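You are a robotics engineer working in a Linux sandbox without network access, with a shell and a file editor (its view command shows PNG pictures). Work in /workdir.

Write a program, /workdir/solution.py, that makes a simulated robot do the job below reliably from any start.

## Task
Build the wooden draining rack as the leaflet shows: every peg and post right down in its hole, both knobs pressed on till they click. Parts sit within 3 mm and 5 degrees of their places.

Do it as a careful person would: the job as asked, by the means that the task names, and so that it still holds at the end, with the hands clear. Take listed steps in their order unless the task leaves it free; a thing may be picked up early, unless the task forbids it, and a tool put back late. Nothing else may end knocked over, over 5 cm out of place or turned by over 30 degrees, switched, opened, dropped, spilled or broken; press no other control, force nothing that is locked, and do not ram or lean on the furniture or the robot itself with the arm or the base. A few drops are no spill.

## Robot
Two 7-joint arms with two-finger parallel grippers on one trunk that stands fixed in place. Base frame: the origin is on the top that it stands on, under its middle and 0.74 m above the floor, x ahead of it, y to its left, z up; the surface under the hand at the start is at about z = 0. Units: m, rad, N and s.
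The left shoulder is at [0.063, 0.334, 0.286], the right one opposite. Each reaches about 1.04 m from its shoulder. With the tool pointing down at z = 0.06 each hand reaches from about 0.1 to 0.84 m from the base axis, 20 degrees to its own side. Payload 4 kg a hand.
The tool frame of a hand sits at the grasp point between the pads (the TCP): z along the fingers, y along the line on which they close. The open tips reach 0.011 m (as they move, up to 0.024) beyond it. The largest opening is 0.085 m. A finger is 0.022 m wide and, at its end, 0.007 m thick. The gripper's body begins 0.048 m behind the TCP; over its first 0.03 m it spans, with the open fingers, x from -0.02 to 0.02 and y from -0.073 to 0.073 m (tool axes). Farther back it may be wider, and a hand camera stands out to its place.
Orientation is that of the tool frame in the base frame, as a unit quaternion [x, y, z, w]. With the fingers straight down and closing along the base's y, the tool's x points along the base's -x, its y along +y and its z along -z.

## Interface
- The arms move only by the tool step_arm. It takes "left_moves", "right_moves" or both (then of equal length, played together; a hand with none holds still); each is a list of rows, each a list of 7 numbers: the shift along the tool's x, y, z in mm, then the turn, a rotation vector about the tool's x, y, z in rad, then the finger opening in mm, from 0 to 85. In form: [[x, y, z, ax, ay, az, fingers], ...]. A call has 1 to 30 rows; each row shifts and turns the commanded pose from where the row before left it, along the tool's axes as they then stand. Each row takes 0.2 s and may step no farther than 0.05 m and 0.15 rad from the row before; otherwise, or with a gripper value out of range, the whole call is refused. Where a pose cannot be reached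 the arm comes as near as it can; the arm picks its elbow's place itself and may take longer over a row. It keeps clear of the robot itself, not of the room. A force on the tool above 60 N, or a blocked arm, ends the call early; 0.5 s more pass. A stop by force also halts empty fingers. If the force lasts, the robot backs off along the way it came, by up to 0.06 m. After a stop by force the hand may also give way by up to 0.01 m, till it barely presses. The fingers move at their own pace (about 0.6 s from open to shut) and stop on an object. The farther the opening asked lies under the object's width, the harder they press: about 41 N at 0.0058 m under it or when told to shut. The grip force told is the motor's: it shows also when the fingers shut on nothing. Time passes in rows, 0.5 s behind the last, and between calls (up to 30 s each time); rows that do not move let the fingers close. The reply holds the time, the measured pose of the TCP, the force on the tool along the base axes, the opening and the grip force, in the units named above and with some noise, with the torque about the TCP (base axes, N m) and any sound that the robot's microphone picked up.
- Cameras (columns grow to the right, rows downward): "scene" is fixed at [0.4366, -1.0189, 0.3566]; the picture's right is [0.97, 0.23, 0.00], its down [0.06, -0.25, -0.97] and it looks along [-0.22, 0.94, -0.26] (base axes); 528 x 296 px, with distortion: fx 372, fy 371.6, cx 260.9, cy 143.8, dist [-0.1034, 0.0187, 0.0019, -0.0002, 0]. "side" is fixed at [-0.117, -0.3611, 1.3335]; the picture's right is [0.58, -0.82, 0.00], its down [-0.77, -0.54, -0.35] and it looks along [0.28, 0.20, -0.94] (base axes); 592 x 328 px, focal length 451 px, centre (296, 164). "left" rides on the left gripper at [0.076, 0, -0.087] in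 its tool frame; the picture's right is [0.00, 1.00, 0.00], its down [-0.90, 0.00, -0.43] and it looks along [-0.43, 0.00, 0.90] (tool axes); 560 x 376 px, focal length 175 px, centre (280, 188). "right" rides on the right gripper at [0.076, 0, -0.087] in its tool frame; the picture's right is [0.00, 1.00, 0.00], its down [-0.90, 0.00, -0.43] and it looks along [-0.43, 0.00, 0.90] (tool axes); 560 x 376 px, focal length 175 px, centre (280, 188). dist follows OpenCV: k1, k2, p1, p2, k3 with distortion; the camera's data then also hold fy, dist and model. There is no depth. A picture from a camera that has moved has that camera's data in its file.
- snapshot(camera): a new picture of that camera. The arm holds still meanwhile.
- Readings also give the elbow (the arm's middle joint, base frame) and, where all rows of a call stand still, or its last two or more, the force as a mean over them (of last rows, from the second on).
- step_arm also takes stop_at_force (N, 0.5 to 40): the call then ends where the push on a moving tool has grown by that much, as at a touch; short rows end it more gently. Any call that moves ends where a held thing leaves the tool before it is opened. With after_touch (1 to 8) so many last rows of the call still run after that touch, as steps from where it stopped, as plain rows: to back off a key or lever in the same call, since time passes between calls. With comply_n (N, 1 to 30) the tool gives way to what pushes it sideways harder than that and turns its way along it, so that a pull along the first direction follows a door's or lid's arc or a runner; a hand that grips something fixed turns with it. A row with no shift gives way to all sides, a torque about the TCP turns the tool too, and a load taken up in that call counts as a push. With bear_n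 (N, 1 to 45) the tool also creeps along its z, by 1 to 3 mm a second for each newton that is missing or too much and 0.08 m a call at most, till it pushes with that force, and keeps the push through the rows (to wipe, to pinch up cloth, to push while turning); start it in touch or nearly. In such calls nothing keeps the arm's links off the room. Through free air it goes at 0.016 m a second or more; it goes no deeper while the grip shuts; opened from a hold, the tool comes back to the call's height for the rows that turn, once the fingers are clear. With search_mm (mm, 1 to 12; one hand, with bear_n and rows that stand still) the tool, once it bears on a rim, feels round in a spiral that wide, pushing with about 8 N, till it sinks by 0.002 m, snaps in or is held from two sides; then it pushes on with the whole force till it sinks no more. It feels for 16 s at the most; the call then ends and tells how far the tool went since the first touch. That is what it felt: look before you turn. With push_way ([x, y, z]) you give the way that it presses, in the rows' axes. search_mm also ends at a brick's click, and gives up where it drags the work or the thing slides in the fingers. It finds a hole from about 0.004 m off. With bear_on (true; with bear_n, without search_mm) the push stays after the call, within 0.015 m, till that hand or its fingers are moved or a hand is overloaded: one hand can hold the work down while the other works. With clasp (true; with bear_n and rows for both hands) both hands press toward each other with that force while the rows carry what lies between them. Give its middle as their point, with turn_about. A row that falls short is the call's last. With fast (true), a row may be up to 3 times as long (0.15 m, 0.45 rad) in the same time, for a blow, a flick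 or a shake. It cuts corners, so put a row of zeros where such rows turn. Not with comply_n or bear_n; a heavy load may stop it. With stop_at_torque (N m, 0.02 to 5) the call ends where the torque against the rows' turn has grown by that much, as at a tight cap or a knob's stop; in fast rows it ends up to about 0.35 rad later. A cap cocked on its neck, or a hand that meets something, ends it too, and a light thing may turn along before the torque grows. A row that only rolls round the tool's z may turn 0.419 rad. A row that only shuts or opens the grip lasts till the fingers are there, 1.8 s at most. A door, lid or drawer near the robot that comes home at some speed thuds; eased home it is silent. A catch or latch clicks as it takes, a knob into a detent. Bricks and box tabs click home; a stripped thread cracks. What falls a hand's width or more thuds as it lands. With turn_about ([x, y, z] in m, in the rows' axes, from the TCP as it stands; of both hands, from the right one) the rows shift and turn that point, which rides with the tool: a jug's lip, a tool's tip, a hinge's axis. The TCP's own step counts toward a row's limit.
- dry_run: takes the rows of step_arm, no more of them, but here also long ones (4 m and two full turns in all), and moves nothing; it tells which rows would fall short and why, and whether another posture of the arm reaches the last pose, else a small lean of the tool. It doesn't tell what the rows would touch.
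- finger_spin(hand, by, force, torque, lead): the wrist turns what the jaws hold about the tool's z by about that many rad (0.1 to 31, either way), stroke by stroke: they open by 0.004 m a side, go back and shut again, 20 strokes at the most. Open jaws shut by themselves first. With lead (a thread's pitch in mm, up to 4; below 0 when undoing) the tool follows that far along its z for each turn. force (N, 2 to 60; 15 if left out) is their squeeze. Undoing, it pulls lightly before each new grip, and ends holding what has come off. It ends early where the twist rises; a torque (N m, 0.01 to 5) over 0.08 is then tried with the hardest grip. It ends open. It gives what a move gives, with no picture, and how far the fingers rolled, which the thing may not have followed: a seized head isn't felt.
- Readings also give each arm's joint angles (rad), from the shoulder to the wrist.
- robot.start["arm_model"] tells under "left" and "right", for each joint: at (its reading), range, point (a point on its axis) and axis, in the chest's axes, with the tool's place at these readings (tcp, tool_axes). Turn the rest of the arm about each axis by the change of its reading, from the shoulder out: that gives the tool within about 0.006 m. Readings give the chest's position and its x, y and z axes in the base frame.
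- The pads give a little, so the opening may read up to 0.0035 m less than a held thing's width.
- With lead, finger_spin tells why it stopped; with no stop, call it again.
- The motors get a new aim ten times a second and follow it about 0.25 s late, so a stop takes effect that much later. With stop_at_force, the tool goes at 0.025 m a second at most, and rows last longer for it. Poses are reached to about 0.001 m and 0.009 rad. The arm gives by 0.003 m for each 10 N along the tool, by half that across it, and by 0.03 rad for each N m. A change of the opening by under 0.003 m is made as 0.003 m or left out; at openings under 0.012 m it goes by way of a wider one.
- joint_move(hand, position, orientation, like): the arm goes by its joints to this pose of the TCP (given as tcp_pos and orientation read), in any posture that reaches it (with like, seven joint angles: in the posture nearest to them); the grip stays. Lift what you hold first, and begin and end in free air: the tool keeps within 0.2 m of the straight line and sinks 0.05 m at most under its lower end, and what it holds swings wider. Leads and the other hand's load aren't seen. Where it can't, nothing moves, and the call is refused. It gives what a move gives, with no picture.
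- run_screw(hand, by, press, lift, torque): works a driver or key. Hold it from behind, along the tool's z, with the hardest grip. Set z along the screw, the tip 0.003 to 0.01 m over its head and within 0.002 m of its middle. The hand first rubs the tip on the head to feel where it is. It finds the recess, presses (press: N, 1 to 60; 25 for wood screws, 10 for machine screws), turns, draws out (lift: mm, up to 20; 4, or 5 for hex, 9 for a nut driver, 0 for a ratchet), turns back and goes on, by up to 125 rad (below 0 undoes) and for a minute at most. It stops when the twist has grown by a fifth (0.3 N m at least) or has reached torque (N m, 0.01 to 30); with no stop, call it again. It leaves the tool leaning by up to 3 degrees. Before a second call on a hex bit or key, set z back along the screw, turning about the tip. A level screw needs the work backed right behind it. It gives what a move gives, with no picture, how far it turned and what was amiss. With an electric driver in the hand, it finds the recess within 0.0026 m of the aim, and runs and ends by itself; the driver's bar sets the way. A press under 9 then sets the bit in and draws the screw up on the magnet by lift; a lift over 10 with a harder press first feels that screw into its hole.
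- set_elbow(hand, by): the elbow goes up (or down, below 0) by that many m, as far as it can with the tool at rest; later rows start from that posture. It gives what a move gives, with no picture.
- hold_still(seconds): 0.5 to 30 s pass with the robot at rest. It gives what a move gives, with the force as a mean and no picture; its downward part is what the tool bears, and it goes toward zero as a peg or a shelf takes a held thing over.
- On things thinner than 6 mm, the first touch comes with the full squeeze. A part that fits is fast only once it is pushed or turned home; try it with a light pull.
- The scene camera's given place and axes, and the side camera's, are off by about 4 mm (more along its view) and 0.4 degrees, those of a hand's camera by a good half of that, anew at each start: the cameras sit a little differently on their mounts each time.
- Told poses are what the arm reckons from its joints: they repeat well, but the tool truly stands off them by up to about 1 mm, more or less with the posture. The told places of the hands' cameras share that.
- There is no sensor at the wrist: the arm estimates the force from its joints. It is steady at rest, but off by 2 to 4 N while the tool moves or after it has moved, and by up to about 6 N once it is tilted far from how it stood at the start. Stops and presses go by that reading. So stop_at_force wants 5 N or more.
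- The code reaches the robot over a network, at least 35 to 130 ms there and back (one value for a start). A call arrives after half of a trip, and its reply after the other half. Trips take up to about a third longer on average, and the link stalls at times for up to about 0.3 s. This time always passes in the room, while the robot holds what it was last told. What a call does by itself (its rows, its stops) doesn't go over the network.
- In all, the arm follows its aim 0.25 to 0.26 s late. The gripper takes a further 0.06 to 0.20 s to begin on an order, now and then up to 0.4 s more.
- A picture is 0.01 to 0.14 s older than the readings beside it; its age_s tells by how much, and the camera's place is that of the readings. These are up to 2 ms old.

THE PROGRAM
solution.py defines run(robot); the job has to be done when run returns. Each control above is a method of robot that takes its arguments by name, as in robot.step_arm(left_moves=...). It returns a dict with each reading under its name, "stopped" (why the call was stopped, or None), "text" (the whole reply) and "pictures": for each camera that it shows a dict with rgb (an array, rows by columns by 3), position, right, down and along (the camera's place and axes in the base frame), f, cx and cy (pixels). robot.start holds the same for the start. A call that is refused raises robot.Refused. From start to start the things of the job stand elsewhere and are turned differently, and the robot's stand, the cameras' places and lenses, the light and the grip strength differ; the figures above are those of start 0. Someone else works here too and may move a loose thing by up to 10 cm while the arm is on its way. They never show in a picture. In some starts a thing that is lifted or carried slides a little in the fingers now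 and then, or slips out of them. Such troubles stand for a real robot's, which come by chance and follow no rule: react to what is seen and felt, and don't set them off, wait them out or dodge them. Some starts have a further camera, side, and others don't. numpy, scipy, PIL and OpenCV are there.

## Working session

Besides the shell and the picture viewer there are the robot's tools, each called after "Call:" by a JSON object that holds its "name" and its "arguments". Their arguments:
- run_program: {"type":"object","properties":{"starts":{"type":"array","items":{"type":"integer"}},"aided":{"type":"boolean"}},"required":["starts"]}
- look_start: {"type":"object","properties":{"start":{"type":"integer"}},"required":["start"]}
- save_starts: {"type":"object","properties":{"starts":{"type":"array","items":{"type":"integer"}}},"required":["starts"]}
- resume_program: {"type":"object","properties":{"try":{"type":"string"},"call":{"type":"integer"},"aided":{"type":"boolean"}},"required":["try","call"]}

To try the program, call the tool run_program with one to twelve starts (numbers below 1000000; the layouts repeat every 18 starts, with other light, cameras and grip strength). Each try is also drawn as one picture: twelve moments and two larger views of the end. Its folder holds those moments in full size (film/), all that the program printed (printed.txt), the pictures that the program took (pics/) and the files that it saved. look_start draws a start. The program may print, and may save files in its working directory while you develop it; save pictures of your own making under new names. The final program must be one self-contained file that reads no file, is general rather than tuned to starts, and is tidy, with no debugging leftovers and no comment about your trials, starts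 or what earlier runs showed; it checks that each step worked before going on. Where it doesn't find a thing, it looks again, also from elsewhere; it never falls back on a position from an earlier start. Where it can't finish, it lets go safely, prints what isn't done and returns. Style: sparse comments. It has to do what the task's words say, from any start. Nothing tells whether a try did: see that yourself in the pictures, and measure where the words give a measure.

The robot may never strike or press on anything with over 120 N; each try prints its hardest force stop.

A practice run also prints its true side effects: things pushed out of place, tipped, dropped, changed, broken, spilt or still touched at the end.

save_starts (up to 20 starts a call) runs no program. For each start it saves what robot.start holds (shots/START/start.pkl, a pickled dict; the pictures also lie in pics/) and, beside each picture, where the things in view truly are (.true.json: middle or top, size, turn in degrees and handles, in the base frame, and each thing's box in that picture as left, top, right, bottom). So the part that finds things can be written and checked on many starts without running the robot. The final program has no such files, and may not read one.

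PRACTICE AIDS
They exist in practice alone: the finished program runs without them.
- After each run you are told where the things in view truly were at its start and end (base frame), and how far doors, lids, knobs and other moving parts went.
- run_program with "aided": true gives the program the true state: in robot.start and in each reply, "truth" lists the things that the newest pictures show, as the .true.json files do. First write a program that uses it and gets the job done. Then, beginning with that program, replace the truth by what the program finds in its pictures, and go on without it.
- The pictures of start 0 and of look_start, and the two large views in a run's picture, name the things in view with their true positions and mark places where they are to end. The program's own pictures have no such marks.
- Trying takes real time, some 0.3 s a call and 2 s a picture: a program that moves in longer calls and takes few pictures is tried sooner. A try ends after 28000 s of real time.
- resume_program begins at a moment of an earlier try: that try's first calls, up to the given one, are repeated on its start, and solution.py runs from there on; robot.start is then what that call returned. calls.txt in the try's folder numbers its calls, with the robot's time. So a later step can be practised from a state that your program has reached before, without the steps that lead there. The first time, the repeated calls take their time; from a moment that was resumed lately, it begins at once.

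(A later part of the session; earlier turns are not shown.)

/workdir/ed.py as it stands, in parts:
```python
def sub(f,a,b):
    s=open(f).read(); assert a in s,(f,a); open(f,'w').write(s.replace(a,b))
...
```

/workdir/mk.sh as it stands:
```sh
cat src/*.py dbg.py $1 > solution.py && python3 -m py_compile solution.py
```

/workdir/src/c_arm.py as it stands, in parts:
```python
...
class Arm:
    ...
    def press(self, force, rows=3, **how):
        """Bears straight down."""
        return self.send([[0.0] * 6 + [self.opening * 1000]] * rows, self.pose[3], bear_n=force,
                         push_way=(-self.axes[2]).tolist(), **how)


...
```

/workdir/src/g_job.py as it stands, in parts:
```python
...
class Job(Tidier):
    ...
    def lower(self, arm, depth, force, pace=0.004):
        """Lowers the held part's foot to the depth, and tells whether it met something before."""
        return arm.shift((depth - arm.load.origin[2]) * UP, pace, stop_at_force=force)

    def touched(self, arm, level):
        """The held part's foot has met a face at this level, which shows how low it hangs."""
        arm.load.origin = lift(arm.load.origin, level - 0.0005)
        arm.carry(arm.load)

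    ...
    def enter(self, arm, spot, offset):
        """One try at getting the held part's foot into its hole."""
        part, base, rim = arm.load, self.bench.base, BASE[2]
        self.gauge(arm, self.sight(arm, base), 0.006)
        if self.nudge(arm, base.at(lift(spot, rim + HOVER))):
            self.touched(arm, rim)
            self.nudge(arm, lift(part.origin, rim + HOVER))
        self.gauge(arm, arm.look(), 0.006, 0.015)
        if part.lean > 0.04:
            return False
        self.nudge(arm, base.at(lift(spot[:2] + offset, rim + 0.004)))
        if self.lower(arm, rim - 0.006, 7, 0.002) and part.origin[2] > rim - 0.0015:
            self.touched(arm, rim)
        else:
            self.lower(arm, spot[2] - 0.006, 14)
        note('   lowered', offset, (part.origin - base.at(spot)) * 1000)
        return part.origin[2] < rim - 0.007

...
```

```bash
cd /workdir && cat src/f_tidy.py; cat x3.py; cat sm.sh; cat lg.sh; cat ed.py
```

```text
# ---------------------------------------------------------------- putting right what has fallen

def settings(kind, corners, up, slack=0.0):
    """How a part, given in the tool frame, can be set on the table: quarter turns from upright, tilt, TCP height."""
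    turns = [(quarters, wrap(np.arctan2(-up[0], -up[2]) + quarters * np.pi / 2))
             for quarters in {BAR: (0,), PEG: (0, 2, 1, -1)}.get(kind, (0, 1, -1))]
    for quarters, tilt in [(1, 0.0)] if kind is KNOB and abs(up[1]) > 0.3 else turns:
        height = -(corners @ frame(0.0, tilt)[2]).min()
        if -1.1 - slack < tilt < 0.85 + slack and height + 0.02 * slack > gripper_depth(kind.width, tilt):
            yield quarters, tilt, height


def way_out(nooks, sky, pose, opening, cargo):
    """A pose open to the sky that a straight, clear move from this one leads to, or None."""
    axes, back = frame(0.0, pose[4]), -pointing(pose[3], pose[4])
    hand = nooks.hand(opening, pose[4])
    for way in (UP, back, lift(back, 0.05)):
        for distance in np.arange(0.012, 0.17, 0.012):
            out = pose + [*(distance * way / norm(way)), 0, 0]
            points = spread(np.vstack([hand, cargo @ axes.T]) if distance > 0.02 else hand, out[None])
            if nooks.overlap(points, 0.002)[0] > 0:
                break
            if distance > 0.02 and sky.overlap(points, 0.004)[0] < 0:
                return out


class Tidier(Mover):
    def grip(self, arm, part, opening):
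        """Shuts the fingers on the part, which they draw into their middle."""
        arm.grip(0.0)
        if abs(arm.gap - part.kind.width + 0.001) > 0.003:
            arm.grip(opening)
            raise Trouble('the %s is not between the fingers' % part.kind.name, part)
        for stand in (self.bench.base, self.bench.holder):
            stand.riders = [p for p in stand.riders if p is not part]
        part.origin = part.origin - arm.axes[:, 1] * (arm.axes[:, 1] @ (part.middle - arm.tcp))
        arm.carry(part)

    def holds(self, part):
        """Clear grasps of a part that lies anyhow, after which it can be set down; the best come first."""
        kind, options = part.kind, []
        yaw = np.arctan2(-part.axes[0, 1], part.axes[1, 1])
        psi = yaw + (np.arange(24) * np.pi / 12 if kind is KNOB or part.lean < 0.05 and kind is not BAR else np.array([0, np.pi]))
        points = [(u, 0, kind.grip) for u in (0, -0.06, 0.06, -0.12, 0.12)] if kind is BAR else \
            [(0, 0, z) for z in {KNOB: [0.013], POT: [0.075, 0.048]}.get(kind, [kind.grip, 0.048, 0.011, min(kind.height, SHOULDER) - 0.005])]
        pinch = kind.pinch if kind in (KNOB, POT, BAR) else 0.016
        for rank, point in enumerate(part.at(points)):
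            level = self.bench.level(point)
            nooks = self.bench.nooks(part, level)
            for tilt in np.arange(-1.05, 0.61, 0.15):
                rise = level + 0.001 + gripper_depth(kind.width, tilt) - pinch * np.cos(tilt) - point[2]
                if rise > 0.008:
                    continue
                for arm, opening in itertools.product(self.arms, (kind.opening, kind.width + 0.008)):
                    for cost, pose in self.stances(arm, nooks, opening, pinch * UP, tilt, point + max(rise, 0) * UP, psi, 4):
                        corners, cloud = ((part.at(p) - pose[:3]) @ frame(*pose[3:]) for p in (kind.corners, kind.cloud))
                        ways = [q % 2 for q, _, _ in settings(kind, corners, part.axes[:, 2] @ frame(*pose[3:]))]
                        palm = cloud[:, 2] < np.where(abs(cloud[:, 0]) < 0.026, -0.044, -0.075)
                        if cost < 30 and ways and not palm.any():
                            cost += 9 * min(ways) + 3 * abs(part.axes[:, 2] @ frame(*pose[3:])[:, 1]) + 0.3 * rank + abs(tilt) + 200 * (kind.opening - opening)
                            options.append((cost + (arm is not self.active), arm, opening, pose, nooks))
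        return sorted(options, key=lambda o: o[0])

    def take(self, part):
        """Picks up a part that lies anyhow, and returns the arm, or None if no hand gets at it."""
        sky, refusals = self.bench.relief(part), 0
        for cost, arm, opening, pose, nooks in self.holds(part)[:80]:
            out = way_out(nooks, sky, pose, opening, (part.at(part.kind.probes) - pose[:3]) @ frame(*pose[3:]))
            if out is None or refusals > 12:
                continue
            note('take', part.kind.name, cost, arm.name, opening, pose, out)
            path = self.way(arm, out, opening, [pose])
            refusals += path is None
            if path is not None:
                self.fly(arm, path, opening)
                if arm.shift(pose[:3] - arm.tcp, 0.01, stop_at_force=8) and norm(arm.tcp - pose[:3]) > 0.004:
                    arm.shift(out[:3] - arm.tcp)
                    raise Trouble('the hand met something on its way to the %s' % part.kind.name, part)
                self.grip(arm, part, opening)
                arm.shift(0.002 * UP)
                arm.shift(out[:3] + 0.002 * UP - arm.tcp, 0.01, stop_at_force=20)
                return arm

    def set_down(self, arm):
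        """Sets the held part on a free spot: upright if its grip allows, else laid so that it can be stood up next."""
        part, relief, options = arm.load, self.bench.relief(arm.load), []
        kind, corners = part.kind, part.kind.corners @ arm.hold[1].T + arm.hold[0]
        middle = arm.hold[1] @ kind.middle + arm.hold[0]
        for (quarters, tilt, height), (room, xy) in itertools.product(settings(kind, corners, arm.hold[1][:, 2], 0.06),
                                                                      self.bench.free_spots(part)):
            target, headings = lift(xy, height + middle @ frame(0.0, tilt)[2]), [(0.0, None)]
            if quarters % 2:
                nexts = self.stances(arm, relief, kind.opening, 0.016 * UP, -0.9, target + 0.005 * UP, count=4)
                away = np.pi - np.arctan2(*(frame(0.0, tilt) @ arm.hold[1][:, 2])[1::-1])
                headings = [(42, None)] + [(12 + cost, [pose[3] + away]) for cost, pose in nexts]
            for extra, psi in headings:
                options += [(cost + extra - 60 * room, pose) for cost, pose in
                            self.stances(arm, relief, kind.loose, middle, tilt, target, psi, 2, arm.cargo()) if cost < 30]
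        for cost, pose in sorted(options, key=lambda o: o[0])[:20]:
            note('set', kind.name, cost, pose)
            path = self.way(arm, raised(pose, 0.015), then=[pose])
            if path is not None:
                self.fly(arm, path)
                return self.let_go(arm)
        raise Trouble('there is no place to set the %s down' % kind.name)

    def let_go(self, arm):
        """Lowers the held part till something bears it, and lets go."""
        part = arm.load
        arm.shift(-(part.at(part.kind.corners)[:, 2].min() + 0.006) * UP, 0.002, stop_at_force=6)
        arm.carry(None)
        arm.grip(part.kind.loose)
        arm.shift(max(part.top + 0.04 - arm.tcp[2], 0.02) * UP, 0.015)

    def shoves(self, part, level, nooks):
        """Pushes that bring the part into the open, as start and stroke of the fingertips; the best come first."""
        spine, cloud, room = part.at(part.kind.probes), part.at(part.kind.cloud), self.bench.room(part, level)
        yaw = np.arctan2(*(spine[-1] - spine[0])[1::-1])
        on_edge, options = part.kind is BAR and part.lean > 1, []
        height = level + (0.018 if on_edge else np.clip(part.middle[2] - level - 0.003, 0.002, 0.012))
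        for way in lift(heading(yaw + np.pi / 12 * np.array([6, 18] if on_edge else range(24))), 0.0):
            across = np.cross(UP, way)
            behind = ((cloud - part.middle) @ way)[abs((cloud - part.middle) @ across) < 0.015].min() - 0.019
            for stroke in (0.03,) if on_edge else (0.03, 0.06, 0.1, 0.15):
                if nooks.overlap(np.vstack([spine + s * way for s in np.arange(0.012, stroke + 0.01, 0.006)]), 0.002) > 0:
                    break
                gain = min(room[FINE.index(spine + stroke * way)].max(), 0.05) - 0.1 * stroke - 1e-5 * len(options)
                for aside in (0.0, -0.006, 0.006):
                    start = lift(part.middle + behind * way + aside * across, height)
                    options.append((gain, start, (stroke + 0.01) * way))
        return [o[1:] for o in sorted(options, key=lambda o: -o[0])]

    def shove(self, part):
        level = self.bench.level(part.middle)
        nooks, sky = self.bench.nooks(part, level), self.bench.relief(part)
        for start, stroke in self.shoves(part, level, nooks):
            psi, options = np.arctan2(stroke[1], stroke[0]) + np.arange(8) * np.pi / 4, []
            for arm, tilt in itertools.product(self.arms, np.arange(-0.9, 0.61, 0.15)):
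                tip = finger_reach(0.0) * UP
                point = start + (gripper_depth(0.0, tilt) - tip[2] * np.cos(tilt)) * UP
                options += [(cost + 2 * abs(tilt) + (arm is not self.active), arm, pose)
                            for cost, pose in self.stances(arm, nooks, 0.0, tip, tilt, point, psi, 4) if cost < 30]
            for cost, arm, pose in sorted(options, key=lambda o: o[0]):
                lane = pose + np.linspace(0, 1, 12)[:, None] * np.r_[stroke, 0, 0]
                if nooks.overlap(spread(nooks.hand(0.0, pose[4]), lane), 0.002).max() > 0:
                    continue
                out = way_out(nooks, sky, pose, 0.0, NOTHING)
                path = None if out is None else self.way(arm, out, then=[pose, lane[-1]])
                if path is not None:
                    note('shove', part.kind.name, cost, arm.name, pose, stroke)
                    self.fly(arm, path, 0.0)
                    arm.shift(pose[:3] - arm.tcp, 0.01, stop_at_force=8)
                    if norm(arm.tcp - pose[:3]) < 0.004:
                        arm.shift(stroke, 0.01, stop_at_force=10)
                        part.origin = part.origin + lift(arm.tcp - pose[:3], 0.0)
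                        arm.shift(pose[:3] + 0.002 * UP - arm.tcp, 0.01, stop_at_force=12)
                    arm.shift(out[:3] - arm.tcp, 0.01, stop_at_force=12)
                    return
        raise Lost('no hand gets at the %s' % part.kind.name)

    def tidy(self, part):
        """One step toward having the part stand free on the table. Returns the part that it moved."""
        bench = self.bench
        spine = part.at(part.kind.probes)
        near = {p: norm(spine[:, :2] - p.origin[:2]).min() - part.kind.width / 2 for p in bench.rods
                if p.kind is PEG and p is not part and p.lean < 0.05}
        blockers = sorted([p for p in near if near[p] < 0.05], key=near.get)
        if any(p in bench.base.riders for p in blockers):
            blockers = [p for p in bench.base.riders if p.kind is PEG][-1:]
        for thing in [part] + blockers:
            arm = self.take(thing)
            if arm:
                self.set_down(arm)
                return thing
        self.shove(part)
        return part

# practice only: opens the fingers during chosen carries
def _inject(robot):
    seed=int(abs(robot.start['left_tcp_pos'][0])*1e4+abs(robot.start['right_tcp_pos'][1])*1e4)+SALT; rng=np.random.default_rng(seed)
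    todo={i for i in range(14) if rng.random()<RATE[min(i,5) if i<13 else 6]}
    note('PLANNED DROPS',sorted(todo))
    deliver,follow=Job.deliver,Arm.follow; armed=[False]
    def deliver2(self,arm,spot,height):
        i=[k for k,s in enumerate(self.steps) if s[2] is spot][0]
        armed[0]=i in todo; todo.discard(i)
        try: return deliver(self,arm,spot,height)
        finally: armed[0]=False
    def follow2(arm,path,opening=None,**how):
        if not(armed[0] and arm.load): return follow(arm,path,opening,**how)
        armed[0]=False; part=arm.load; path=dense([arm.pose,*path]); k=int(len(path)*rng.random()**0.7)
        if k>3: follow(arm,path[:k-3])
        rest=dense([arm.pose,*path[max(k-3,0):k+2]]); rows=arm.rows(rest,0.0)
        for r in rows[-3:]: r[6]=part.kind.width*1000+12
        arm.opening=part.kind.width+0.012
        arm.send(rows,rest[-1,3]); arm.load=None
        note('DROP',part.kind.name,k,len(path),part.origin)
        arm.unwind(robot.hold_still(seconds=3))
        raise Trouble('the %s was dropped on purpose'%part.kind.name,part)
    Job.deliver,Arm.follow=deliver2,follow2
    seek=Mover.seek; snap=robot.snapshot; T=[]
    class R:
        def __getattr__(s,k): return getattr(robot,k)
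        def snapshot(s,**k):
            r=snap(**k); T.extend(r.get('truth') or []); return r
    def seek2(self,part,*a):
        T.clear(); n0=NCALL[0]
        try: seek(self,part,*a)
        finally:
            name={PEG:'plate peg',POST:'rail post',KNOB:'rail knob',POT:'cutlery pot',BAR:'cloth rail'}.get(part.kind)
            known=np.array([p.middle for p in self.bench.parts if p is not part])
            c=[t for t in T if t['name']==name and norm(known-t['centre']).min()>0.008]; t=c[-1] if c else None
            b=self.bench.base.pose
            note('SOUGHT',part.kind.name,'looks %d-%d'%(n0+1,NCALL[0]),'uv',turn(part.middle[:2]-b[:2],-b[2]),'z',part.middle[2],'lean %.0f'%np.degrees(part.lean),t and ('true',t['tilt'],'err',((part.middle-t['centre'])*1000).round().tolist()))
            if t:
                import json
                open('drops.jsonl','a').write(json.dumps(dict(part=self.bench.parts.index(part),at=list(part.middle),looks=list(range(n0+1,NCALL[0]+1)),truth=t))+'\n')
    Mover.seek=seek2
    return R()
_run=run
def run(robot):
    _run(_inject(robot))
    note('END',[k.name for k,_,_ in JOB[0].to_do()])
SALT=3; RATE=(0.3,0.3,0.1,0.5,0.5,0.3,0.7)
# summary of runs: retries per part, troubles
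for d in runs/$1*; do echo "== $d $(grep -c 'look#' $d/log.txt) looks; pokes: $(awk '/lowered/{n++} /RESULT (post|peg|pot|rail|knob)/{printf "%s%d ", substr($2,1,2), n; n=0}' $d/log.txt) tamps $(grep -c 'RESULT tamp' $d/log.txt) swings $(grep -c '^swing' $d/log.txt) maxcost $(grep '^plan' $d/log.txt | awk '{if($3>m)m=$3} END{print m}') $(grep TROUBLE $d/log.txt | cut -c9-60 | tr '\n' ';')"; done
for d in runs/$1*; do echo "== $d"; grep -nE "${2:-DROP|SOUGHT|TROUBLE|^take|^shove|^END|leant|^swing}" $d/log.txt | cut -c1-${3:-170} | head -${4:-60}; grep -v "^Looking again" $d/printed.txt | head -12; done
def sub(f,a,b):
    s=open(f).read(); assert a in s,(f,a); open(f,'w').write(s.replace(a,b))
def cut(f,a,b,new):
    s=open(f).read(); i=s.index(a); j=s.index(b,i) if b else len(s); open(f,'w').write(s[:i]+new+s[j:])
G,V,A,B,E=['src/'+x for x in ('a_geom.py','b_vision.py','c_arm.py','d_bench.py','e_move.py')]
F,T,J=['src/'+x for x in ('d_afallen.py','f_tidy.py','g_job.py')]
```

```bash
cd /workdir && sh sm.sh 025; sh sm.sh 022; ls runs | tail -20; grep -n "lowered" runs/025*449*/log.txt | head -40
```

```text
== runs/025_start438 102 looks; pokes: po1 po2 ra1 kn1 kn1 pe2 pe1 pe1 pe1 pe1 pe1 pe1 pe1 po1  tamps 0 swings 0 maxcost 48.081 
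== runs/025_start440 100 looks; pokes: po1 po1 ra1 kn1 kn1 pe1 pe1 pe2 pe1 pe1 pe1 pe1 pe1 po1  tamps 0 swings 0 maxcost 45.837 
== runs/025_start441 106 looks; pokes: po1 po4 ra1 kn1 kn1 pe1 pe1 pe1 pe1 pe1 pe1 pe1 pe1 po2  tamps 0 swings 0 maxcost 45.944 
== runs/025_start442 101 looks; pokes: po1 po1 ra1 kn1 kn1 pe1 pe1 pe1 pe1 pe1 pe1 pe1 pe1 po1  tamps 0 swings 0 maxcost 45.348 
== runs/025_start445 114 looks; pokes: po1 po1 ra1 kn1 kn1 pe1 pe1 pe2 pe1 pe1 pe1 pe1 pe1 po1  tamps 0 swings 0 maxcost 44.800 the knob slipped out of the fingers;
== runs/025_start446 98 looks; pokes: po1 po1 ra1 kn1 kn1 pe1 pe1 pe1 pe1 pe1 pe1 pe1 pe1 po1  tamps 0 swings 1 maxcost 47.719 
== runs/025_start447 100 looks; pokes: po1 po1 ra1 kn1 kn1 pe1 pe1 pe1 pe1 pe2 pe1 pe1 pe1 po1  tamps 0 swings 0 maxcost 46.486 
== runs/025_start449 125 looks; pokes: po1 po1 ra1 kn1 kn1 pe2 pe1 pe2 pe1 pe1 pe9 pe1 pe1 po1  tamps 0 swings 0 maxcost 44.190 the peg does not go into its hole;
== runs/022_start396 121 looks; pokes: po1 po1 ra1 kn1 kn1 pe1 pe1 pe1 pe1 pe1 pe1 pe2 pe1 po1  tamps 3 swings 0 maxcost 49.605 the knob is not where it was;
== runs/022_start397 100 looks; pokes: po1 po1 ra1 kn1 kn1 pe1 pe1 pe1 pe1 pe2 pe1 pe1 pe1 po1  tamps 0 swings 0 maxcost 46.654 
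== runs/022_start401 98 looks; pokes: po1 po1 ra1 kn1 kn1 pe1 pe1 pe1 pe1 pe1 pe1 pe1 pe1 po1  tamps 0 swings 0 maxcost 50.369 
== runs/022_start403 112 looks; pokes: po1 po4 ra1 kn1 kn1 pe2 pe1 pe1 pe1 pe3 pe1 pe1 pe2 po1  tamps 0 swings 1 maxcost 52.901 
== runs/022_start407 98 looks; pokes: po1 po1 ra1 kn1 kn1 pe1 pe1 pe1 pe1 pe1 pe1 pe1 pe1 po1  tamps 0 swings 1 maxcost 44.536 
== runs/022_start408 108 looks; pokes: po1 po1 ra1 kn1 kn1 pe1 pe2 pe1 pe1 pe1 pe1 pe1 pe1 po1  tamps 0 swings 0 maxcost 44.198 the knob is not where it was;
022_start401
022_start403
022_start407
022_start408
023_start416
023_start417
023_start418
023_start420
024_start419
024_start422
024_start423
024_start427
025_start438
025_start440
025_start441
025_start442
025_start445
025_start446
025_start447
025_start449
125:   lowered (0 0) [-0.160 -0.612 0.106]
166:   lowered (0 0) [-0.186 -0.302 -0.099]
206:   lowered 0 [0.603 -0.717 -0.010]
236:   lowered 0 [0.724 -0.082 1.194]
268:   lowered 0 [0.319 -0.778 -0.002]
301:   lowered (0 0) [0.1 -0.3 19.5]
312:   lowered (0 0) [-0.441 -0.040 0.305]
348:   lowered (0 0) [-0.387 -0.034 0.001]
386:   lowered (0 0) [0.3 -0.6 19.5]
403:   lowered (0 0) [0.456 0.288 1.100]
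440:   lowered (0 0) [-0.191 -0.155 0.098]
484:   lowered (0 0) [0.082 0.012 -0.100]
517:   lowered (0 0) [0.6 0.5 17.9]
528:   lowered (0 0) [0.3 -0.1 18.2]
546:   lowered [0.001 0.002] [-2.4 0.6 19.5]
559:   lowered [-0.002 -0.000] [1.0 -1.6 18.6]
569:   lowered [0.001 -0.002] [0.9 1.1 19.5]
581:   lowered [-0.002 0.003] [-2.0 -2.6 19.5]
593:   lowered [-0.002 -0.003] [3.5 0.3 19.5]
603:   lowered [0.004 0.000] [-1.9 3.3 19.5]
660:   lowered (0 0) [0.097 0.616 -0.197]
696:   lowered (0 0) [0.646 0.052 -0.199]
730:   lowered (0 0) [0.710 0.204 -0.094]
770:   lowered (0 0) [0.494 1.031 0.002]
```

```bash
cd /workdir && sed -n 492,606p runs/025_start449/log.txt | cut -c1-190
```

```text
   dry right 9 every row is in reach
   dry right 14 every row is in reach
      r t538 18 [226.4 277.4 224.4] -0.590 0.152 F1,-0,1 e575/0 g30.4    
    look#76 r
   sight holder [0.109 0.199 1.434] 1.000
      r t541 2 [227.0 278.0 149.4] -0.590 0.150 F-2,2,1 e557/1 g30.4  {'stop_a': 12}  
    look#77 r
   sight holder [-0.066 -0.127 -1.520] 1.000
      r t542 1 [227.0 277.9 149.4] -0.599 0.143 F-1,1,2 e559/-1 g30.4    
      r t545 2 [227.1 277.7 97.7] -0.599 0.143 F-2,2,2 e541/0 g30.4  {'stop_a': 8}  
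      r t546 2 [227.2 277.3 97.9] -0.597 0.147 F-1,1,2 e543/-1 g12.1    
      r t548 3 [227.3 277.6 123.1] -0.597 0.147 F-2,0,2 e553/-3 g12.1 foot [226.4 278.8 33.2]   
   dry right 7 every row is in reach
      r t552 18 [315.9 -11.9 165.0] 1.383 0.153 F-2,1,1 e652/5 g12.1 foot [315.5 -13.8 75.1]   
    look#78 r
   sight base [0.211 0.008 0.066] 0.835
    look#79 r
   sight base [-0.096 0.017 -0.042] 0.828
   gauge [0.686 0.805 0.000] 1.000
      r t554 1 [316.3 -12.4 127.8] 1.381 0.155 F-1,-0,1 e640/5 g12.1 foot [316.6 -13.7 37.9] {'stop_a': 8}  
    look#80 r
   gauge [0.148 -0.042 -0.000] 1.000
      r t555 1 [316.3 -11.7 124.1] 1.381 0.155 F-2,0,1 e638/6 g12.1 foot [316.7 -13.1 34.2] {'stop_a': 8}  
      r t557 6 [316.6 -11.8 118.0] 1.381 0.155 F-1,-1,2 e636/5 g12.1 foot [317.0 -13.2 28.1] {'stop_a': 7} STOP  the force on the tool changed by as much as was a 
      r t558 7 [316.9 -11.6 117.8] 1.381 0.155 F-1,-1,1 e636/5 g12.1 foot [317.3 -13.0 27.9] {'stop_a': 14} STOP  the force on the tool changed by as much as was a 
   lowered (0 0) [0.6 0.5 17.9]
      r t560 4 [316.7 -12.1 165.1] 1.381 0.153 F-1,-1,1 e652/5 g12.1 foot [317.2 -13.2 75.2]   
    look#81 r
   sight base [0.206 -0.058 0.387] 0.829
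   gauge [-0.073 -1.051 0.000] 1.000
      r t562 1 [316.5 -11.0 126.9] 1.390 0.151 F-1,-1,0 e639/6 g12.1 foot [317.0 -13.0 37.0] {'stop_a': 8}  
    look#82 r
   gauge [-0.207 -0.185 0.000] 1.000
      r t563 1 [316.6 -11.1 124.7] 1.390 0.154 F-1,-1,1 e639/5 g12.1 foot [316.9 -13.6 34.8] {'stop_a': 8}  
      r t565 6 [316.9 -11.3 118.1] 1.390 0.154 F-0,-2,2 e636/6 g12.1 foot [317.2 -13.8 28.2] {'stop_a': 7} STOP  the force on the tool changed by as much as was a 
      r t566 7 [317.0 -11.1 118.1] 1.390 0.154 F0,-0,2 e636/5 g12.1 foot [317.3 -13.6 28.2] {'stop_a': 14} STOP  the force on the tool changed by as much as was a 
   lowered (0 0) [0.3 -0.1 18.2]
      r t568 4 [316.8 -11.6 165.1] 1.390 0.151 F-2,1,1 e652/5 g12.1 foot [317.1 -13.8 75.2]   
    look#83 r
   sight base [-0.044 -0.035 -0.504] 0.835
   gauge [-0.023 0.068 0.000] 1.000
      r t570 1 [316.0 -11.2 127.7] 1.390 0.151 F-0,2,2 e640/5 g12.1 foot [316.3 -13.3 37.8] {'stop_a': 8}  
      r t571 1 [317.2 -11.4 127.7] 1.390 0.151 F-0,2,1 e640/5 g12.1 foot [317.5 -13.5 37.8] {'stop_a': 8}  
      r t572 1 [317.1 -11.3 127.7] 1.390 0.151 F-0,2,1 e640/5 g12.1 foot [317.4 -13.4 37.8] {'stop_a': 8}  
      r t572 1 [316.0 -11.4 127.6] 1.390 0.151 F-2,2,0 e640/6 g12.1 foot [316.3 -13.5 37.7] {'stop_a': 8}  
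      r t573 1 [316.1 -11.5 127.6] 1.390 0.151 F-2,1,1 e640/6 g12.1 foot [316.4 -13.6 37.7] {'stop_a': 8}  
    look#84 r
   gauge [-0.072 0.289 -0.000] 1.000
      r t574 1 [315.2 -12.3 124.0] 1.390 0.154 F-1,1,0 e639/5 g12.1 foot [315.4 -14.4 34.1] {'stop_a': 8}  
      r t575 1 [315.1 -11.2 124.0] 1.390 0.151 F-1,1,0 e639/5 g12.1 foot [315.3 -13.0 34.1] {'stop_a': 8}  
      r t576 1 [315.1 -11.3 124.0] 1.390 0.151 F-1,1,0 e639/5 g12.1 foot [315.3 -13.1 34.1] {'stop_a': 8}  
      r t577 1 [315.2 -12.7 124.0] 1.390 0.151 F-0,0,1 e639/6 g12.1 foot [315.4 -14.5 34.1] {'stop_a': 8}  
      r t578 1 [314.1 -11.3 124.1] 1.390 0.151 F-0,1,-1 e639/6 g12.1 foot [314.3 -13.1 34.2] {'stop_a': 8}  
      r t579 6 [314.3 -10.9 119.0] 1.390 0.154 F-0,-1,-1 e637/5 g12.1 foot [314.5 -13.0 29.1] {'stop_a': 7} STOP  the force on the tool changed by as much as was a 
   lowered [0.001 0.002] [-2.4 0.6 19.5]
      r t581 4 [314.0 -11.1 164.2] 1.390 0.151 F-0,0,1 e652/6 g12.1 foot [314.2 -12.9 74.7]   
    look#85 r
   sight base [0.192 0.050 0.310] 0.805
   gauge [0.414 -0.613 0.000] 1.000
      r t583 1 [316.3 -11.4 127.6] 1.390 0.154 F-2,1,1 e640/5 g12.1 foot [316.9 -14.1 38.1] {'stop_a': 8}  
      r t584 1 [317.3 -10.6 127.9] 1.390 0.154 F-0,1,1 e639/6 g12.1 foot [317.9 -13.3 38.4] {'stop_a': 8}  
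      r t585 1 [316.3 -10.7 127.7] 1.390 0.151 F-2,1,0 e640/5 g12.1 foot [316.9 -13.2 38.2] {'stop_a': 8}  
    look#86 r
   gauge [-0.502 0.834 0.000] 1.000
      r t586 1 [317.7 -13.4 123.3] 1.390 0.154 F-1,2,1 e638/6 g12.1 foot [317.8 -15.3 33.8] {'stop_a': 8}  
      r t587 5 [317.8 -12.7 118.0] 1.390 0.154 F-1,0,1 e636/6 g12.1 foot [317.9 -14.6 28.5] {'stop_a': 7} STOP  the force on the tool changed by as much as was a 
      r t589 7 [318.0 -13.5 118.1] 1.390 0.151 F-1,1,2 e636/6 g11.7 foot [318.1 -15.1 28.6] {'stop_a': 14} STOP  the force on the tool changed by as much as was a 
   lowered [-0.002 -0.000] [1.0 -1.6 18.6]
      r t590 4 [317.9 -13.1 164.7] 1.390 0.151 F-1,-1,-0 e652/5 g11.7 foot [318.0 -14.7 75.2]   
    look#87 r
   sight base [-0.178 0.244 0.514] 0.829
   gauge [-0.135 0.651 0.000] 1.000
      r t592 1 [317.1 -12.3 127.1] 1.390 0.154 F-1,1,1 e639/6 g11.7 foot [317.0 -13.5 37.6] {'stop_a': 8}  
    look#88 r
   gauge [0.542 0.550 -0.000] 1.000
      r t593 1 [317.0 -11.0 123.7] 1.390 0.154 F0,2,1 e638/5 g11.7 foot [317.5 -11.7 34.2] {'stop_a': 8}  
      r t595 6 [317.2 -11.0 118.3] 1.392 0.158 F-1,0,1 e635/6 g11.7 foot [317.8 -12.1 28.8] {'stop_a': 7} STOP  the force on the tool changed by as much as was a 
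   lowered [0.001 -0.002] [0.9 1.1 19.5]
      r t597 4 [317.4 -11.3 164.0] 1.390 0.150 F-1,-0,1 e652/5 g11.7 foot [317.8 -11.6 75.2]   
    look#89 r
   sight base [0.024 -0.403 -0.193] 0.824
   gauge [-0.321 -0.087 -0.000] 1.000
      r t599 1 [316.7 -12.9 126.8] 1.390 0.150 F-1,0,2 e640/6 g11.7 foot [316.8 -13.3 38.0] {'stop_a': 8}  
    look#90 r
   gauge [0.253 0.026 -0.000] 1.000
      r t600 1 [315.0 -16.9 122.6] 1.390 0.152 F-0,0,2 e640/6 g11.7 foot [315.3 -17.5 33.8] {'stop_a': 8}  
      r t601 1 [315.1 -15.9 122.9] 1.390 0.151 F-0,0,1 e640/5 g11.7 foot [315.5 -16.4 34.1] {'stop_a': 8}  
      r t602 1 [315.1 -16.0 122.9] 1.390 0.150 F-0,0,1 e640/5 g11.7 foot [315.4 -16.4 34.1] {'stop_a': 8}  
      r t603 6 [314.6 -15.6 119.0] 1.390 0.152 F-2,1,1 e638/6 g11.7 foot [314.9 -16.2 30.2] {'stop_a': 7} STOP  the force on the tool changed by as much as was a 
   lowered [-0.002 0.003] [-2.0 -2.6 19.5]
      r t605 4 [314.1 -16.2 164.8] 1.390 0.150 F-1,-1,0 e654/5 g11.7 foot [314.4 -16.6 75.3]   
    look#91 r
   sight base [-0.057 0.029 0.245] 0.822
   gauge [0.050 -0.233 -0.000] 1.000
      r t607 1 [316.8 -12.6 127.3] 1.390 0.150 F-2,2,1 e640/6 g11.7 foot [317.2 -13.2 37.8] {'stop_a': 8}  
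    look#92 r
   gauge [-0.166 0.021 0.000] 1.000
      r t608 1 [320.3 -13.7 123.6] 1.390 0.152 F-2,1,0 e638/6 g11.7 foot [320.5 -14.5 34.1] {'stop_a': 8}  
      r t609 1 [320.3 -12.4 123.6] 1.390 0.150 F-2,0,1 e638/6 g11.7 foot [320.5 -13.0 34.1] {'stop_a': 8}  
      r t610 1 [320.3 -12.5 123.6] 1.390 0.150 F-2,0,1 e638/6 g11.7 foot [320.5 -13.1 34.1] {'stop_a': 8}  
      r t611 6 [320.2 -12.5 119.1] 1.390 0.152 F-1,-1,2 e636/6 g11.7 foot [320.4 -13.3 29.6] {'stop_a': 7} STOP  the force on the tool changed by as much as was a 
   lowered [-0.002 -0.003] [3.5 0.3 19.5]
      r t613 4 [319.7 -12.7 164.6] 1.390 0.151 F0,0,2 e652/5 g11.7 foot [320.0 -13.4 75.0]   
    look#93 r
   sight base [0.076 0.104 -0.224] 0.841
   gauge [-0.161 -0.083 -0.000] 1.000
      r t615 1 [316.9 -12.4 126.8] 1.390 0.152 F-1,-0,0 e640/5 g11.7 foot [316.9 -13.3 37.2] {'stop_a': 8}  
    look#94 r
   gauge [0.179 -0.179 0.000] 1.000
      r t616 1 [315.0 -9.8 124.3] 1.390 0.152 F-2,0,1 e638/6 g11.7 foot [315.2 -10.9 34.7] {'stop_a': 8}  
      r t618 6 [314.8 -9.1 119.1] 1.390 0.152 F-0,-0,1 e636/6 g11.7 foot [315.0 -10.2 29.5] {'stop_a': 7} STOP  the force on the tool changed by as much as was a 
   lowered [0.004 0.000] [-1.9 3.3 19.5]
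      r t619 4 [315.0 -9.4 165.2] 1.390 0.150 F0,-0,2 e652/5 g11.7 foot [315.2 -10.2 75.6]   
TROUBLE the peg does not go into its hole
set peg -5.162 [0.384 0.103 0.090 0.927 0.157]
```

```bash
cd /workdir && awk '/lowered/{n++} n>=1 && n<=5' runs/025_start441/log.txt | cut -c1-180 | sed -n 20,100p
```

```text
    look#22 l
   sight holder [-0.016 -0.430 2.323] 0.935
      l t189 1 [454.8 168.9 216.3] -0.378 -0.004 F1,0,-1 e678/1 g33.6    
      l t193 3 [453.2 168.7 129.7] -0.380 -0.002 F-0,-0,-1 e656/1 g33.6  {'stop_a': 8}  
      l t194 2 [453.3 168.6 129.8] -0.380 -0.004 F-0,-0,-1 e656/2 g15.6    
      l t195 3 [453.5 169.4 154.7] -0.380 -0.004 F-2,-1,-4 e664/1 g15.6 foot [454.3 169.0 32.9]   
   dry left 9 every row is in reach
      l t200 19 [256.8 -199.9 198.8] -1.218 -0.004 F-1,0,-2 e602/9 g15.6 foot [256.9 -200.7 77.0]   
    look#23 l
   sight base [1.425 -0.979 2.530] 0.755
    look#24 l
   sight base [0.119 -0.072 2.788] 0.755
   gauge [-1.270 -0.483 0.000] 1.000
      l t202 1 [259.8 -199.5 159.3] -1.215 -0.003 F-2,-0,-1 e592/8 g15.6 foot [258.3 -200.9 37.5] {'stop_a': 8}  
      l t203 1 [260.6 -199.8 159.3] -1.215 -0.003 F-2,-0,-1 e591/9 g15.6 foot [259.1 -201.2 37.5] {'stop_a': 8}  
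    look#25 l
   gauge [0.980 0.249 0.000] 1.000
      l t204 1 [259.2 -199.1 155.6] -1.218 -0.003 F-1,-1,-0 e591/9 g15.6 foot [258.7 -200.2 33.8] {'stop_a': 8}  
      l t205 1 [260.6 -199.8 156.0] -1.215 -0.003 F-2,-1,-1 e590/9 g15.6 foot [260.1 -200.9 34.2] {'stop_a': 8}  
      l t206 1 [258.9 -200.3 155.7] -1.218 -0.003 F-1,-0,-1 e590/9 g15.6 foot [258.4 -201.4 33.9] {'stop_a': 8}  
      l t207 1 [259.7 -199.1 156.7] -1.218 -0.003 F-1,-0,-2 e591/9 g15.6 foot [259.2 -200.2 34.9] {'stop_a': 8}  
      l t207 1 [260.0 -200.7 156.3] -1.218 -0.003 F-1,-0,-2 e590/9 g15.6 foot [259.5 -201.8 34.5] {'stop_a': 8}  
      l t210 6 [259.7 -200.1 150.4] -1.218 -0.002 F-0,1,-1 e588/9 g15.6 foot [259.0 -201.1 28.6] {'stop_a': 7} STOP  the force on the tool changed by as much as was a 
   lowered (0 0) [-0.2 -0.2 19.5]
      l t211 4 [259.4 -200.6 196.6] -1.218 -0.006 F-2,-0,-3 e601/9 g15.6 foot [259.0 -202.1 75.7]   
    look#26 l
   sight base [-0.077 -0.119 0.759] 0.765
   gauge [0.388 -0.433 0.000] 1.000
      l t213 1 [259.2 -198.6 157.9] -1.218 -0.005 F-0,-1,-2 e592/9 g15.6 foot [259.3 -200.3 37.0] {'stop_a': 8}  
      l t214 1 [259.4 -198.9 158.1] -1.215 -0.003 F-0,-0,-2 e592/9 g15.6 foot [259.3 -200.5 37.2] {'stop_a': 8}  
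      l t215 1 [259.3 -200.5 159.3] -1.218 -0.006 F-1,0,-2 e592/8 g15.6 foot [259.2 -202.4 38.4] {'stop_a': 8}  
      l t216 1 [259.5 -198.7 158.1] -1.215 -0.003 F-1,0,-2 e592/9 g15.6 foot [259.4 -200.3 37.2] {'stop_a': 8}  
      l t216 1 [259.4 -199.0 158.3] -1.218 -0.003 F-1,0,-2 e592/9 g15.6 foot [259.3 -200.6 37.4] {'stop_a': 8}  
    look#27 l
   gauge [-0.060 0.414 0.000] 1.000
      l t217 1 [258.6 -200.2 155.2] -1.218 -0.003 F-2,0,-1 e590/9 g15.6 foot [258.4 -201.3 34.3] {'stop_a': 8}  
      l t218 1 [260.1 -199.8 155.0] -1.218 -0.005 F-2,0,-0 e590/9 g15.6 foot [260.1 -201.1 34.1] {'stop_a': 8}  
      l t219 1 [258.3 -199.6 154.7] -1.218 -0.003 F-1,-1,0 e591/8 g15.6 foot [258.1 -200.7 33.8] {'stop_a': 8}  
      l t220 1 [259.2 -200.1 154.8] -1.215 -0.003 F-1,-0,-0 e590/9 g15.6 foot [259.0 -201.2 33.9] {'stop_a': 8}  
      l t222 5 [259.5 -199.9 150.0] -1.218 -0.002 F-2,0,-1 e588/9 g15.6 foot [259.1 -200.9 29.1] {'stop_a': 7} STOP  the force on the tool changed by as much as was a 
   lowered (0 0) [-0.1 0.1 19.5]
      l t223 4 [259.5 -200.4 196.5] -1.215 -0.006 F-2,-1,-3 e602/8 g15.6 foot [259.4 -201.9 76.0]   
    look#28 l
   sight base [0.142 -0.330 -1.202] 0.776
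   gauge [-0.034 -0.823 0.000] 1.000
      l t226 1 [259.4 -198.9 157.8] -1.218 -0.003 F-1,-1,-0 e592/8 g15.6 foot [259.2 -200.9 37.3] {'stop_a': 8}  
      l t226 1 [259.4 -199.1 158.2] -1.218 -0.003 F-2,-1,-0 e592/8 g15.6 foot [259.2 -201.1 37.7] {'stop_a': 8}  
    look#29 l
   gauge [-0.066 0.670 0.000] 1.000
      l t227 1 [260.9 -200.9 154.7] -1.218 -0.003 F-1,1,-2 e589/9 g15.6 foot [260.6 -202.2 34.2] {'stop_a': 8}  
      l t229 6 [260.6 -200.6 150.9] -1.218 -0.002 F-1,1,-1 e588/9 g15.6 foot [260.1 -201.8 30.4] {'stop_a': 7} STOP  the force on the tool changed by as much as was a 
   lowered [0.001 0.002] [1.0 -0.4 19.5]
      l t230 4 [260.2 -201.2 197.1] -1.215 -0.006 F-1,0,-3 e601/9 g15.6 foot [260.0 -202.8 75.7]   
    look#30 l
   sight base [0.078 0.471 -0.719] 0.776
   gauge [0.115 -0.110 0.000] 1.000
      l t233 1 [259.2 -198.4 158.4] -1.218 -0.003 F-2,-0,-0 e592/9 g15.6 foot [259.0 -199.8 37.0] {'stop_a': 8}  
      l t234 1 [260.0 -200.3 159.0] -1.218 -0.003 F-2,1,-1 e592/8 g15.6 foot [259.8 -201.7 37.6] {'stop_a': 8}  
      l t234 1 [258.9 -199.6 158.7] -1.218 -0.003 F-1,1,-1 e592/8 g15.6 foot [258.7 -201.0 37.3] {'stop_a': 8}  
    look#31 l
   gauge [-0.434 0.557 -0.000] 1.000
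      l t235 1 [260.2 -198.1 155.7] -1.218 -0.003 F-2,0,-0 e592/8 g15.6 foot [259.6 -198.9 34.3] {'stop_a': 8}  
      l t236 1 [259.3 -197.9 155.4] -1.218 -0.003 F-2,0,-0 e592/8 g15.6 foot [258.7 -198.7 34.0] {'stop_a': 8}  
      l t237 1 [259.4 -198.0 155.5] -1.218 -0.003 F-2,0,-0 e592/8 g15.6 foot [258.8 -198.8 34.1] {'stop_a': 8}  
      l t239 6 [259.3 -199.1 145.8] -1.218 -0.003 F-1,0,-2 e588/9 g15.6 foot [258.7 -199.9 24.4] {'stop_a': 7}  
      l t240 6 [259.5 -199.5 131.5] -1.218 -0.003 F-1,3,9 e583/9 g15.6 foot [258.9 -200.3 10.1] {'stop_a': 14}  
   lowered [-0.002 -0.000] [-0.256 0.626 0.100]
      l t242 3 [259.8 -200.8 131.2] -1.218 -0.011 F-2,4,18 e583/9 g15.6 foot [259.5 -202.5 9.8] {'bear_n': 20}  
RESULT post [0.364 -1.489 -0.192]
      l t244 2 [260.0 -200.7 131.1] -1.217 -0.006 F-1,2,-2 e582/9 g30.4    
      l t245 3 [259.8 -198.6 204.7] -1.215 -0.006 F-1,0,-3 e605/8 g30.4    
    look#32 l
   sight base [-0.797 1.107 1.786] 0.840
plan rail 0.897 left 0.042 [0.413 -0.110 0.029 -2.242 -0.300] [0.254 -0.078 0.174 -1.536 -0.300]
   dry left 7 every row is in reach
   dry left 14 every row is in reach
      l t249 13 [412.6 -111.2 224.3] -2.249 -0.298 F-1,0,-3 e590/31 g42.4    
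    look#33 l
   sight rail [0.729 0.145 2.757] 0.896
      l t256 5 [412.9 -108.9 61.0] -2.246 -0.298 F-0,0,0 e528/37 g42.4  {'stop_a': 12}  
    look#34 l
```

```bash
cd /workdir; grep -h "lowered [(\[]" runs/02[0-5]*/log.txt runs/01*/log.txt | awk '{gsub(/[\[\]]/,""); z=$NF; if (z>3) print int(z*2+0.5)/2}' | sort -n | uniq -c
```

```text
      1 6.5
      1 11.5
      1 13
      1 13.5
      1 16
      1 16.5
      2 17
      2 18
      1 18.5
     85 19.5
```

```bash
cd /workdir && grep -H "lowered [(\[]" runs/02[0-5]*/log.txt runs/01*/log.txt | awk '{l=$0; gsub(/[\[\]]/,""); z=$NF; if (z>3 && z<19.3) print l}'; grep -h "lowered [(\[]" runs/02[2-5]*/log.txt | wc -l;  grep -h "lowered [(\[]" runs/02[2-5]*/log.txt | awk '{gsub(/[\[\]]/,""); z=$NF; if (z>3) n++} END{print n}'
```

```text
runs/025_start449/log.txt:   lowered (0 0) [0.6 0.5 17.9]
runs/025_start449/log.txt:   lowered (0 0) [0.3 -0.1 18.2]
runs/025_start449/log.txt:   lowered [-0.002 -0.000] [1.0 -1.6 18.6]
runs/018_start19/log.txt:   lowered [0.001 -0.002] [-0.7 -1.3 6.4]
runs/018_start19/log.txt:   lowered [0.004 0.000] [2.2 -3.8 13.3]
runs/018_start19/log.txt:   lowered [0.004 0.000] [0.3 -4.7 16.5]
runs/018_start19/log.txt:   lowered [-0.002 0.003] [4.6 1.8 17.1]
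runs/018_start19/log.txt:   lowered [-0.002 -0.003] [-3.0 1.6 16.8]
runs/018_start19/log.txt:   lowered [0.004 0.000] [3.9 -6.1 13.1]
runs/018_start19/log.txt:   lowered [-0.002 0.003] [3.7 1.2 15.8]
runs/018_start19/log.txt:   lowered [0.004 0.000] [4.6 -5.6 11.7]
241
35
```

```bash
cd /workdir && sed -n 606,668p runs/025_start449/log.txt | cut -c1-190; grep -h -B1 "RESULT peg" runs/025*/log.txt | grep -o " g[0-9.]*" | sort | uniq -c
```

```text
set peg -5.162 [0.384 0.103 0.090 0.927 0.157]
   dry right 5 every row is in reach
      r t622 7 [384.6 103.5 157.7] 0.924 0.159 F-2,-0,0 e578/3 g11.7 foot [384.3 101.6 68.1]   
      r t624 2 [384.2 103.0 104.3] 0.924 0.159 F-0,-0,0 e559/5 g11.7 foot [383.9 101.1 14.7] {'stop_a': 12}  
      r t627 11 [384.5 103.1 89.1] 0.924 0.159 F-0,0,3 e554/3 g11.7 foot [384.2 101.2 -0.5] {'stop_a': 6} STOP  the force on the tool changed by as much as was a 
      r t628 2 [384.4 103.1 89.0] 0.924 0.159 F-0,0,2 e553/4 g26.4    
      r t630 4 [384.1 102.9 134.7] 0.924 0.159 F1,-0,2 e571/4 g26.4    
   dry right 7 every row is in reach
      r t633 10 [384.3 101.3 270.7] 0.175 0.099 F-2,0,2 e623/0 g84.7    
      r t635 10 [412.6 48.6 269.8] -1.072 0.003 F-2,1,0 e650/0 g85.1    
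    look#95 r
   dry right 3 every row is in reach
      r t640 17 [421.2 149.7 269.5] 0.927 0.003 F-0,0,1 e590/3 g85.1    
    look#96 r
   dry right 3 every row is in reach
      r t644 17 [325.5 113.7 269.9] 2.929 -0.000 F-0,1,1 e630/20 g85.1    
    look#97 r
   hunt peg 3 ((0.130 [0.384 0.103 0.048] [0.000 0.000]) (0.008 [0.093 0.244 0.006] [2.883 1.571]) (0.003 [0.027 0.030 0.006] [2.252 1.571]))
   dry right 3 every row is in reach
      r t646 2 [344.4 111.6 269.3] 2.927 0.001 F-1,1,1 e625/21 g85.1    
      r t652 4 [344.2 111.4 145.3] 2.927 0.003 F-1,0,0 e594/25 g84.7  {'stop_a': 12}  
    look#98 r
   dry right 6 every row is in reach
      r t656 18 [408.4 134.9 208.1] 0.925 0.003 F-3,1,1 e599/2 g85.1    
      r t660 2 [408.1 134.8 144.7] 0.929 0.004 F0,1,1 e583/2 g84.7  {'stop_a': 12}  
    look#99 r
   dry right 11 every row is in reach
      r t664 18 [403.3 67.3 208.3] -1.073 0.004 F0,-1,-0 e634/2 g84.7    
      r t667 2 [402.6 67.3 144.4] -1.071 0.001 F-0,1,2 e617/2 g84.7  {'stop_a': 12}  
    look#100 r
   hunt peg 6 ((0.195 [0.384 0.102 0.048] [0.000 0.000]))
plan peg 0.550 right 0.030 [0.384 0.103 0.090 0.928 0.150] [0.317 -0.013 0.100 1.389 0.150]
   dry right 11 every row is in reach
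   dry right 14 every row is in reach
      r t673 18 [384.9 102.9 211.0] 0.927 0.150 F-1,-0,2 e594/3 g29.9    
      r t676 2 [384.3 102.5 141.8] 0.926 0.152 F-2,1,-0 e576/3 g29.9  {'stop_a': 12}  
      r t677 1 [384.2 102.7 142.3] 0.926 0.150 F-2,2,-0 e577/3 g29.9    
      r t680 2 [384.0 103.2 89.4] 0.924 0.144 F-2,1,3 e558/3 g29.9  {'stop_a': 8}  
      r t681 2 [383.9 103.1 89.3] 0.924 0.144 F-2,1,3 e558/3 g11.7    
      r t682 3 [383.9 103.0 114.8] 0.924 0.144 F-1,1,1 e568/3 g11.7 foot [383.2 102.3 25.5]   
   dry right 5 every row is in reach
      r t684 8 [317.5 -13.3 164.1] 1.389 0.145 F-2,-0,0 e654/4 g11.7 foot [317.3 -14.3 74.8]   
    look#101 r
   sight base [0.063 -0.067 -0.516] 0.824
    look#102 r
   sight base [-0.045 -0.067 -0.072] 0.825
   gauge [0.848 0.039 0.000] 1.000
      r t687 1 [316.0 -11.6 126.9] 1.388 0.147 F-1,0,1 e641/5 g11.7 foot [316.6 -12.7 37.6] {'stop_a': 8}  
      r t688 1 [316.5 -12.8 127.3] 1.388 0.145 F-0,1,1 e642/5 g11.7 foot [317.2 -13.8 38.0] {'stop_a': 8}  
    look#103 r
   gauge [-0.222 -0.051 0.000] 1.000
      r t689 1 [316.3 -12.3 123.8] 1.388 0.145 F-1,2,1 e641/4 g11.7 foot [316.8 -13.3 34.5] {'stop_a': 8}  
      r t690 6 [316.6 -12.8 113.3] 1.388 0.145 F-0,2,1 e637/4 g11.7 foot [317.1 -13.8 24.0] {'stop_a': 7}  
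      r t693 6 [316.7 -11.9 99.1] 1.388 0.147 F-2,-1,3 e630/5 g11.7 foot [317.0 -13.1 9.8] {'stop_a': 14} STOP  the force on the tool changed by as much as was a 
   lowered (0 0) [0.097 0.616 -0.197]
      r t694 3 [317.0 -11.6 98.9] 1.389 0.148 F-4,-3,21 e630/5 g11.7 foot [317.4 -12.9 9.6] {'bear_n': 20}  
RESULT peg [0.502 0.772 -0.394]
      r t696 2 [317.0 -11.7 98.9] 1.388 0.147 F-2,-0,2 e630/5 g26.4    
      r t696 2 [316.4 -11.7 143.2] 1.388 0.145 F-2,1,2 e647/4 g26.4    
    look#104 r
   sight base [-0.126 0.113 0.363] 0.788
plan peg 1.460 right 0.030 [0.182 0.232 0.098 -1.240 0.300] [0.296 0.022 0.100 1.679 0.300]
   dry right 11 every row is in reach
      8  g11.5
     12  g11.6
      1  g11.7
     12  g11.9
     18  g12.0
     13  g12.1
```

```bash
cd /workdir && cp -r src src_old_ctx5 && cat > /tmp/e.py <<'EOF'
from ed import *
sub(J,"""        if self.lower(arm, rim - 0.006, 7, 0.002) and part.origin[2] > rim - 0.0015:
            self.touched(arm, rim)
        else:
            self.lower(arm, spot[2] - 0.006, 14)
""","""        if self.lower(arm, rim - 0.006, 7, 0.002) and part.origin[2] > rim - 0.0015:
            self.touched(arm, rim)
        elif self.lower(arm, spot[2] - 0.006, 14) and part.origin[2] > rim - 0.007:
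            arm.press(14, search_mm=2)
""")
EOF
PYTHONPATH=. python3 /tmp/e.py && sh mk.sh && python3 -c "import pyflakes" ; python3 -c "import pylint"; python3 -c "import flake8"; python3 --version; awk 'length>120' src/*.py | wc -l
```

```text
Python 3.13.15
16Traceback (most recent call last):
  File "<string>", line 1, in <module>
    import pyflakes
ModuleNotFoundError: No module named 'pyflakes'
Traceback (most recent call last):
  File "<string>", line 1, in <module>
    import pylint
ModuleNotFoundError: No module named 'pylint'
Traceback (most recent call last):
  File "<string>", line 1, in <module>
    import flake8
ModuleNotFoundError: No module named 'flake8'
```

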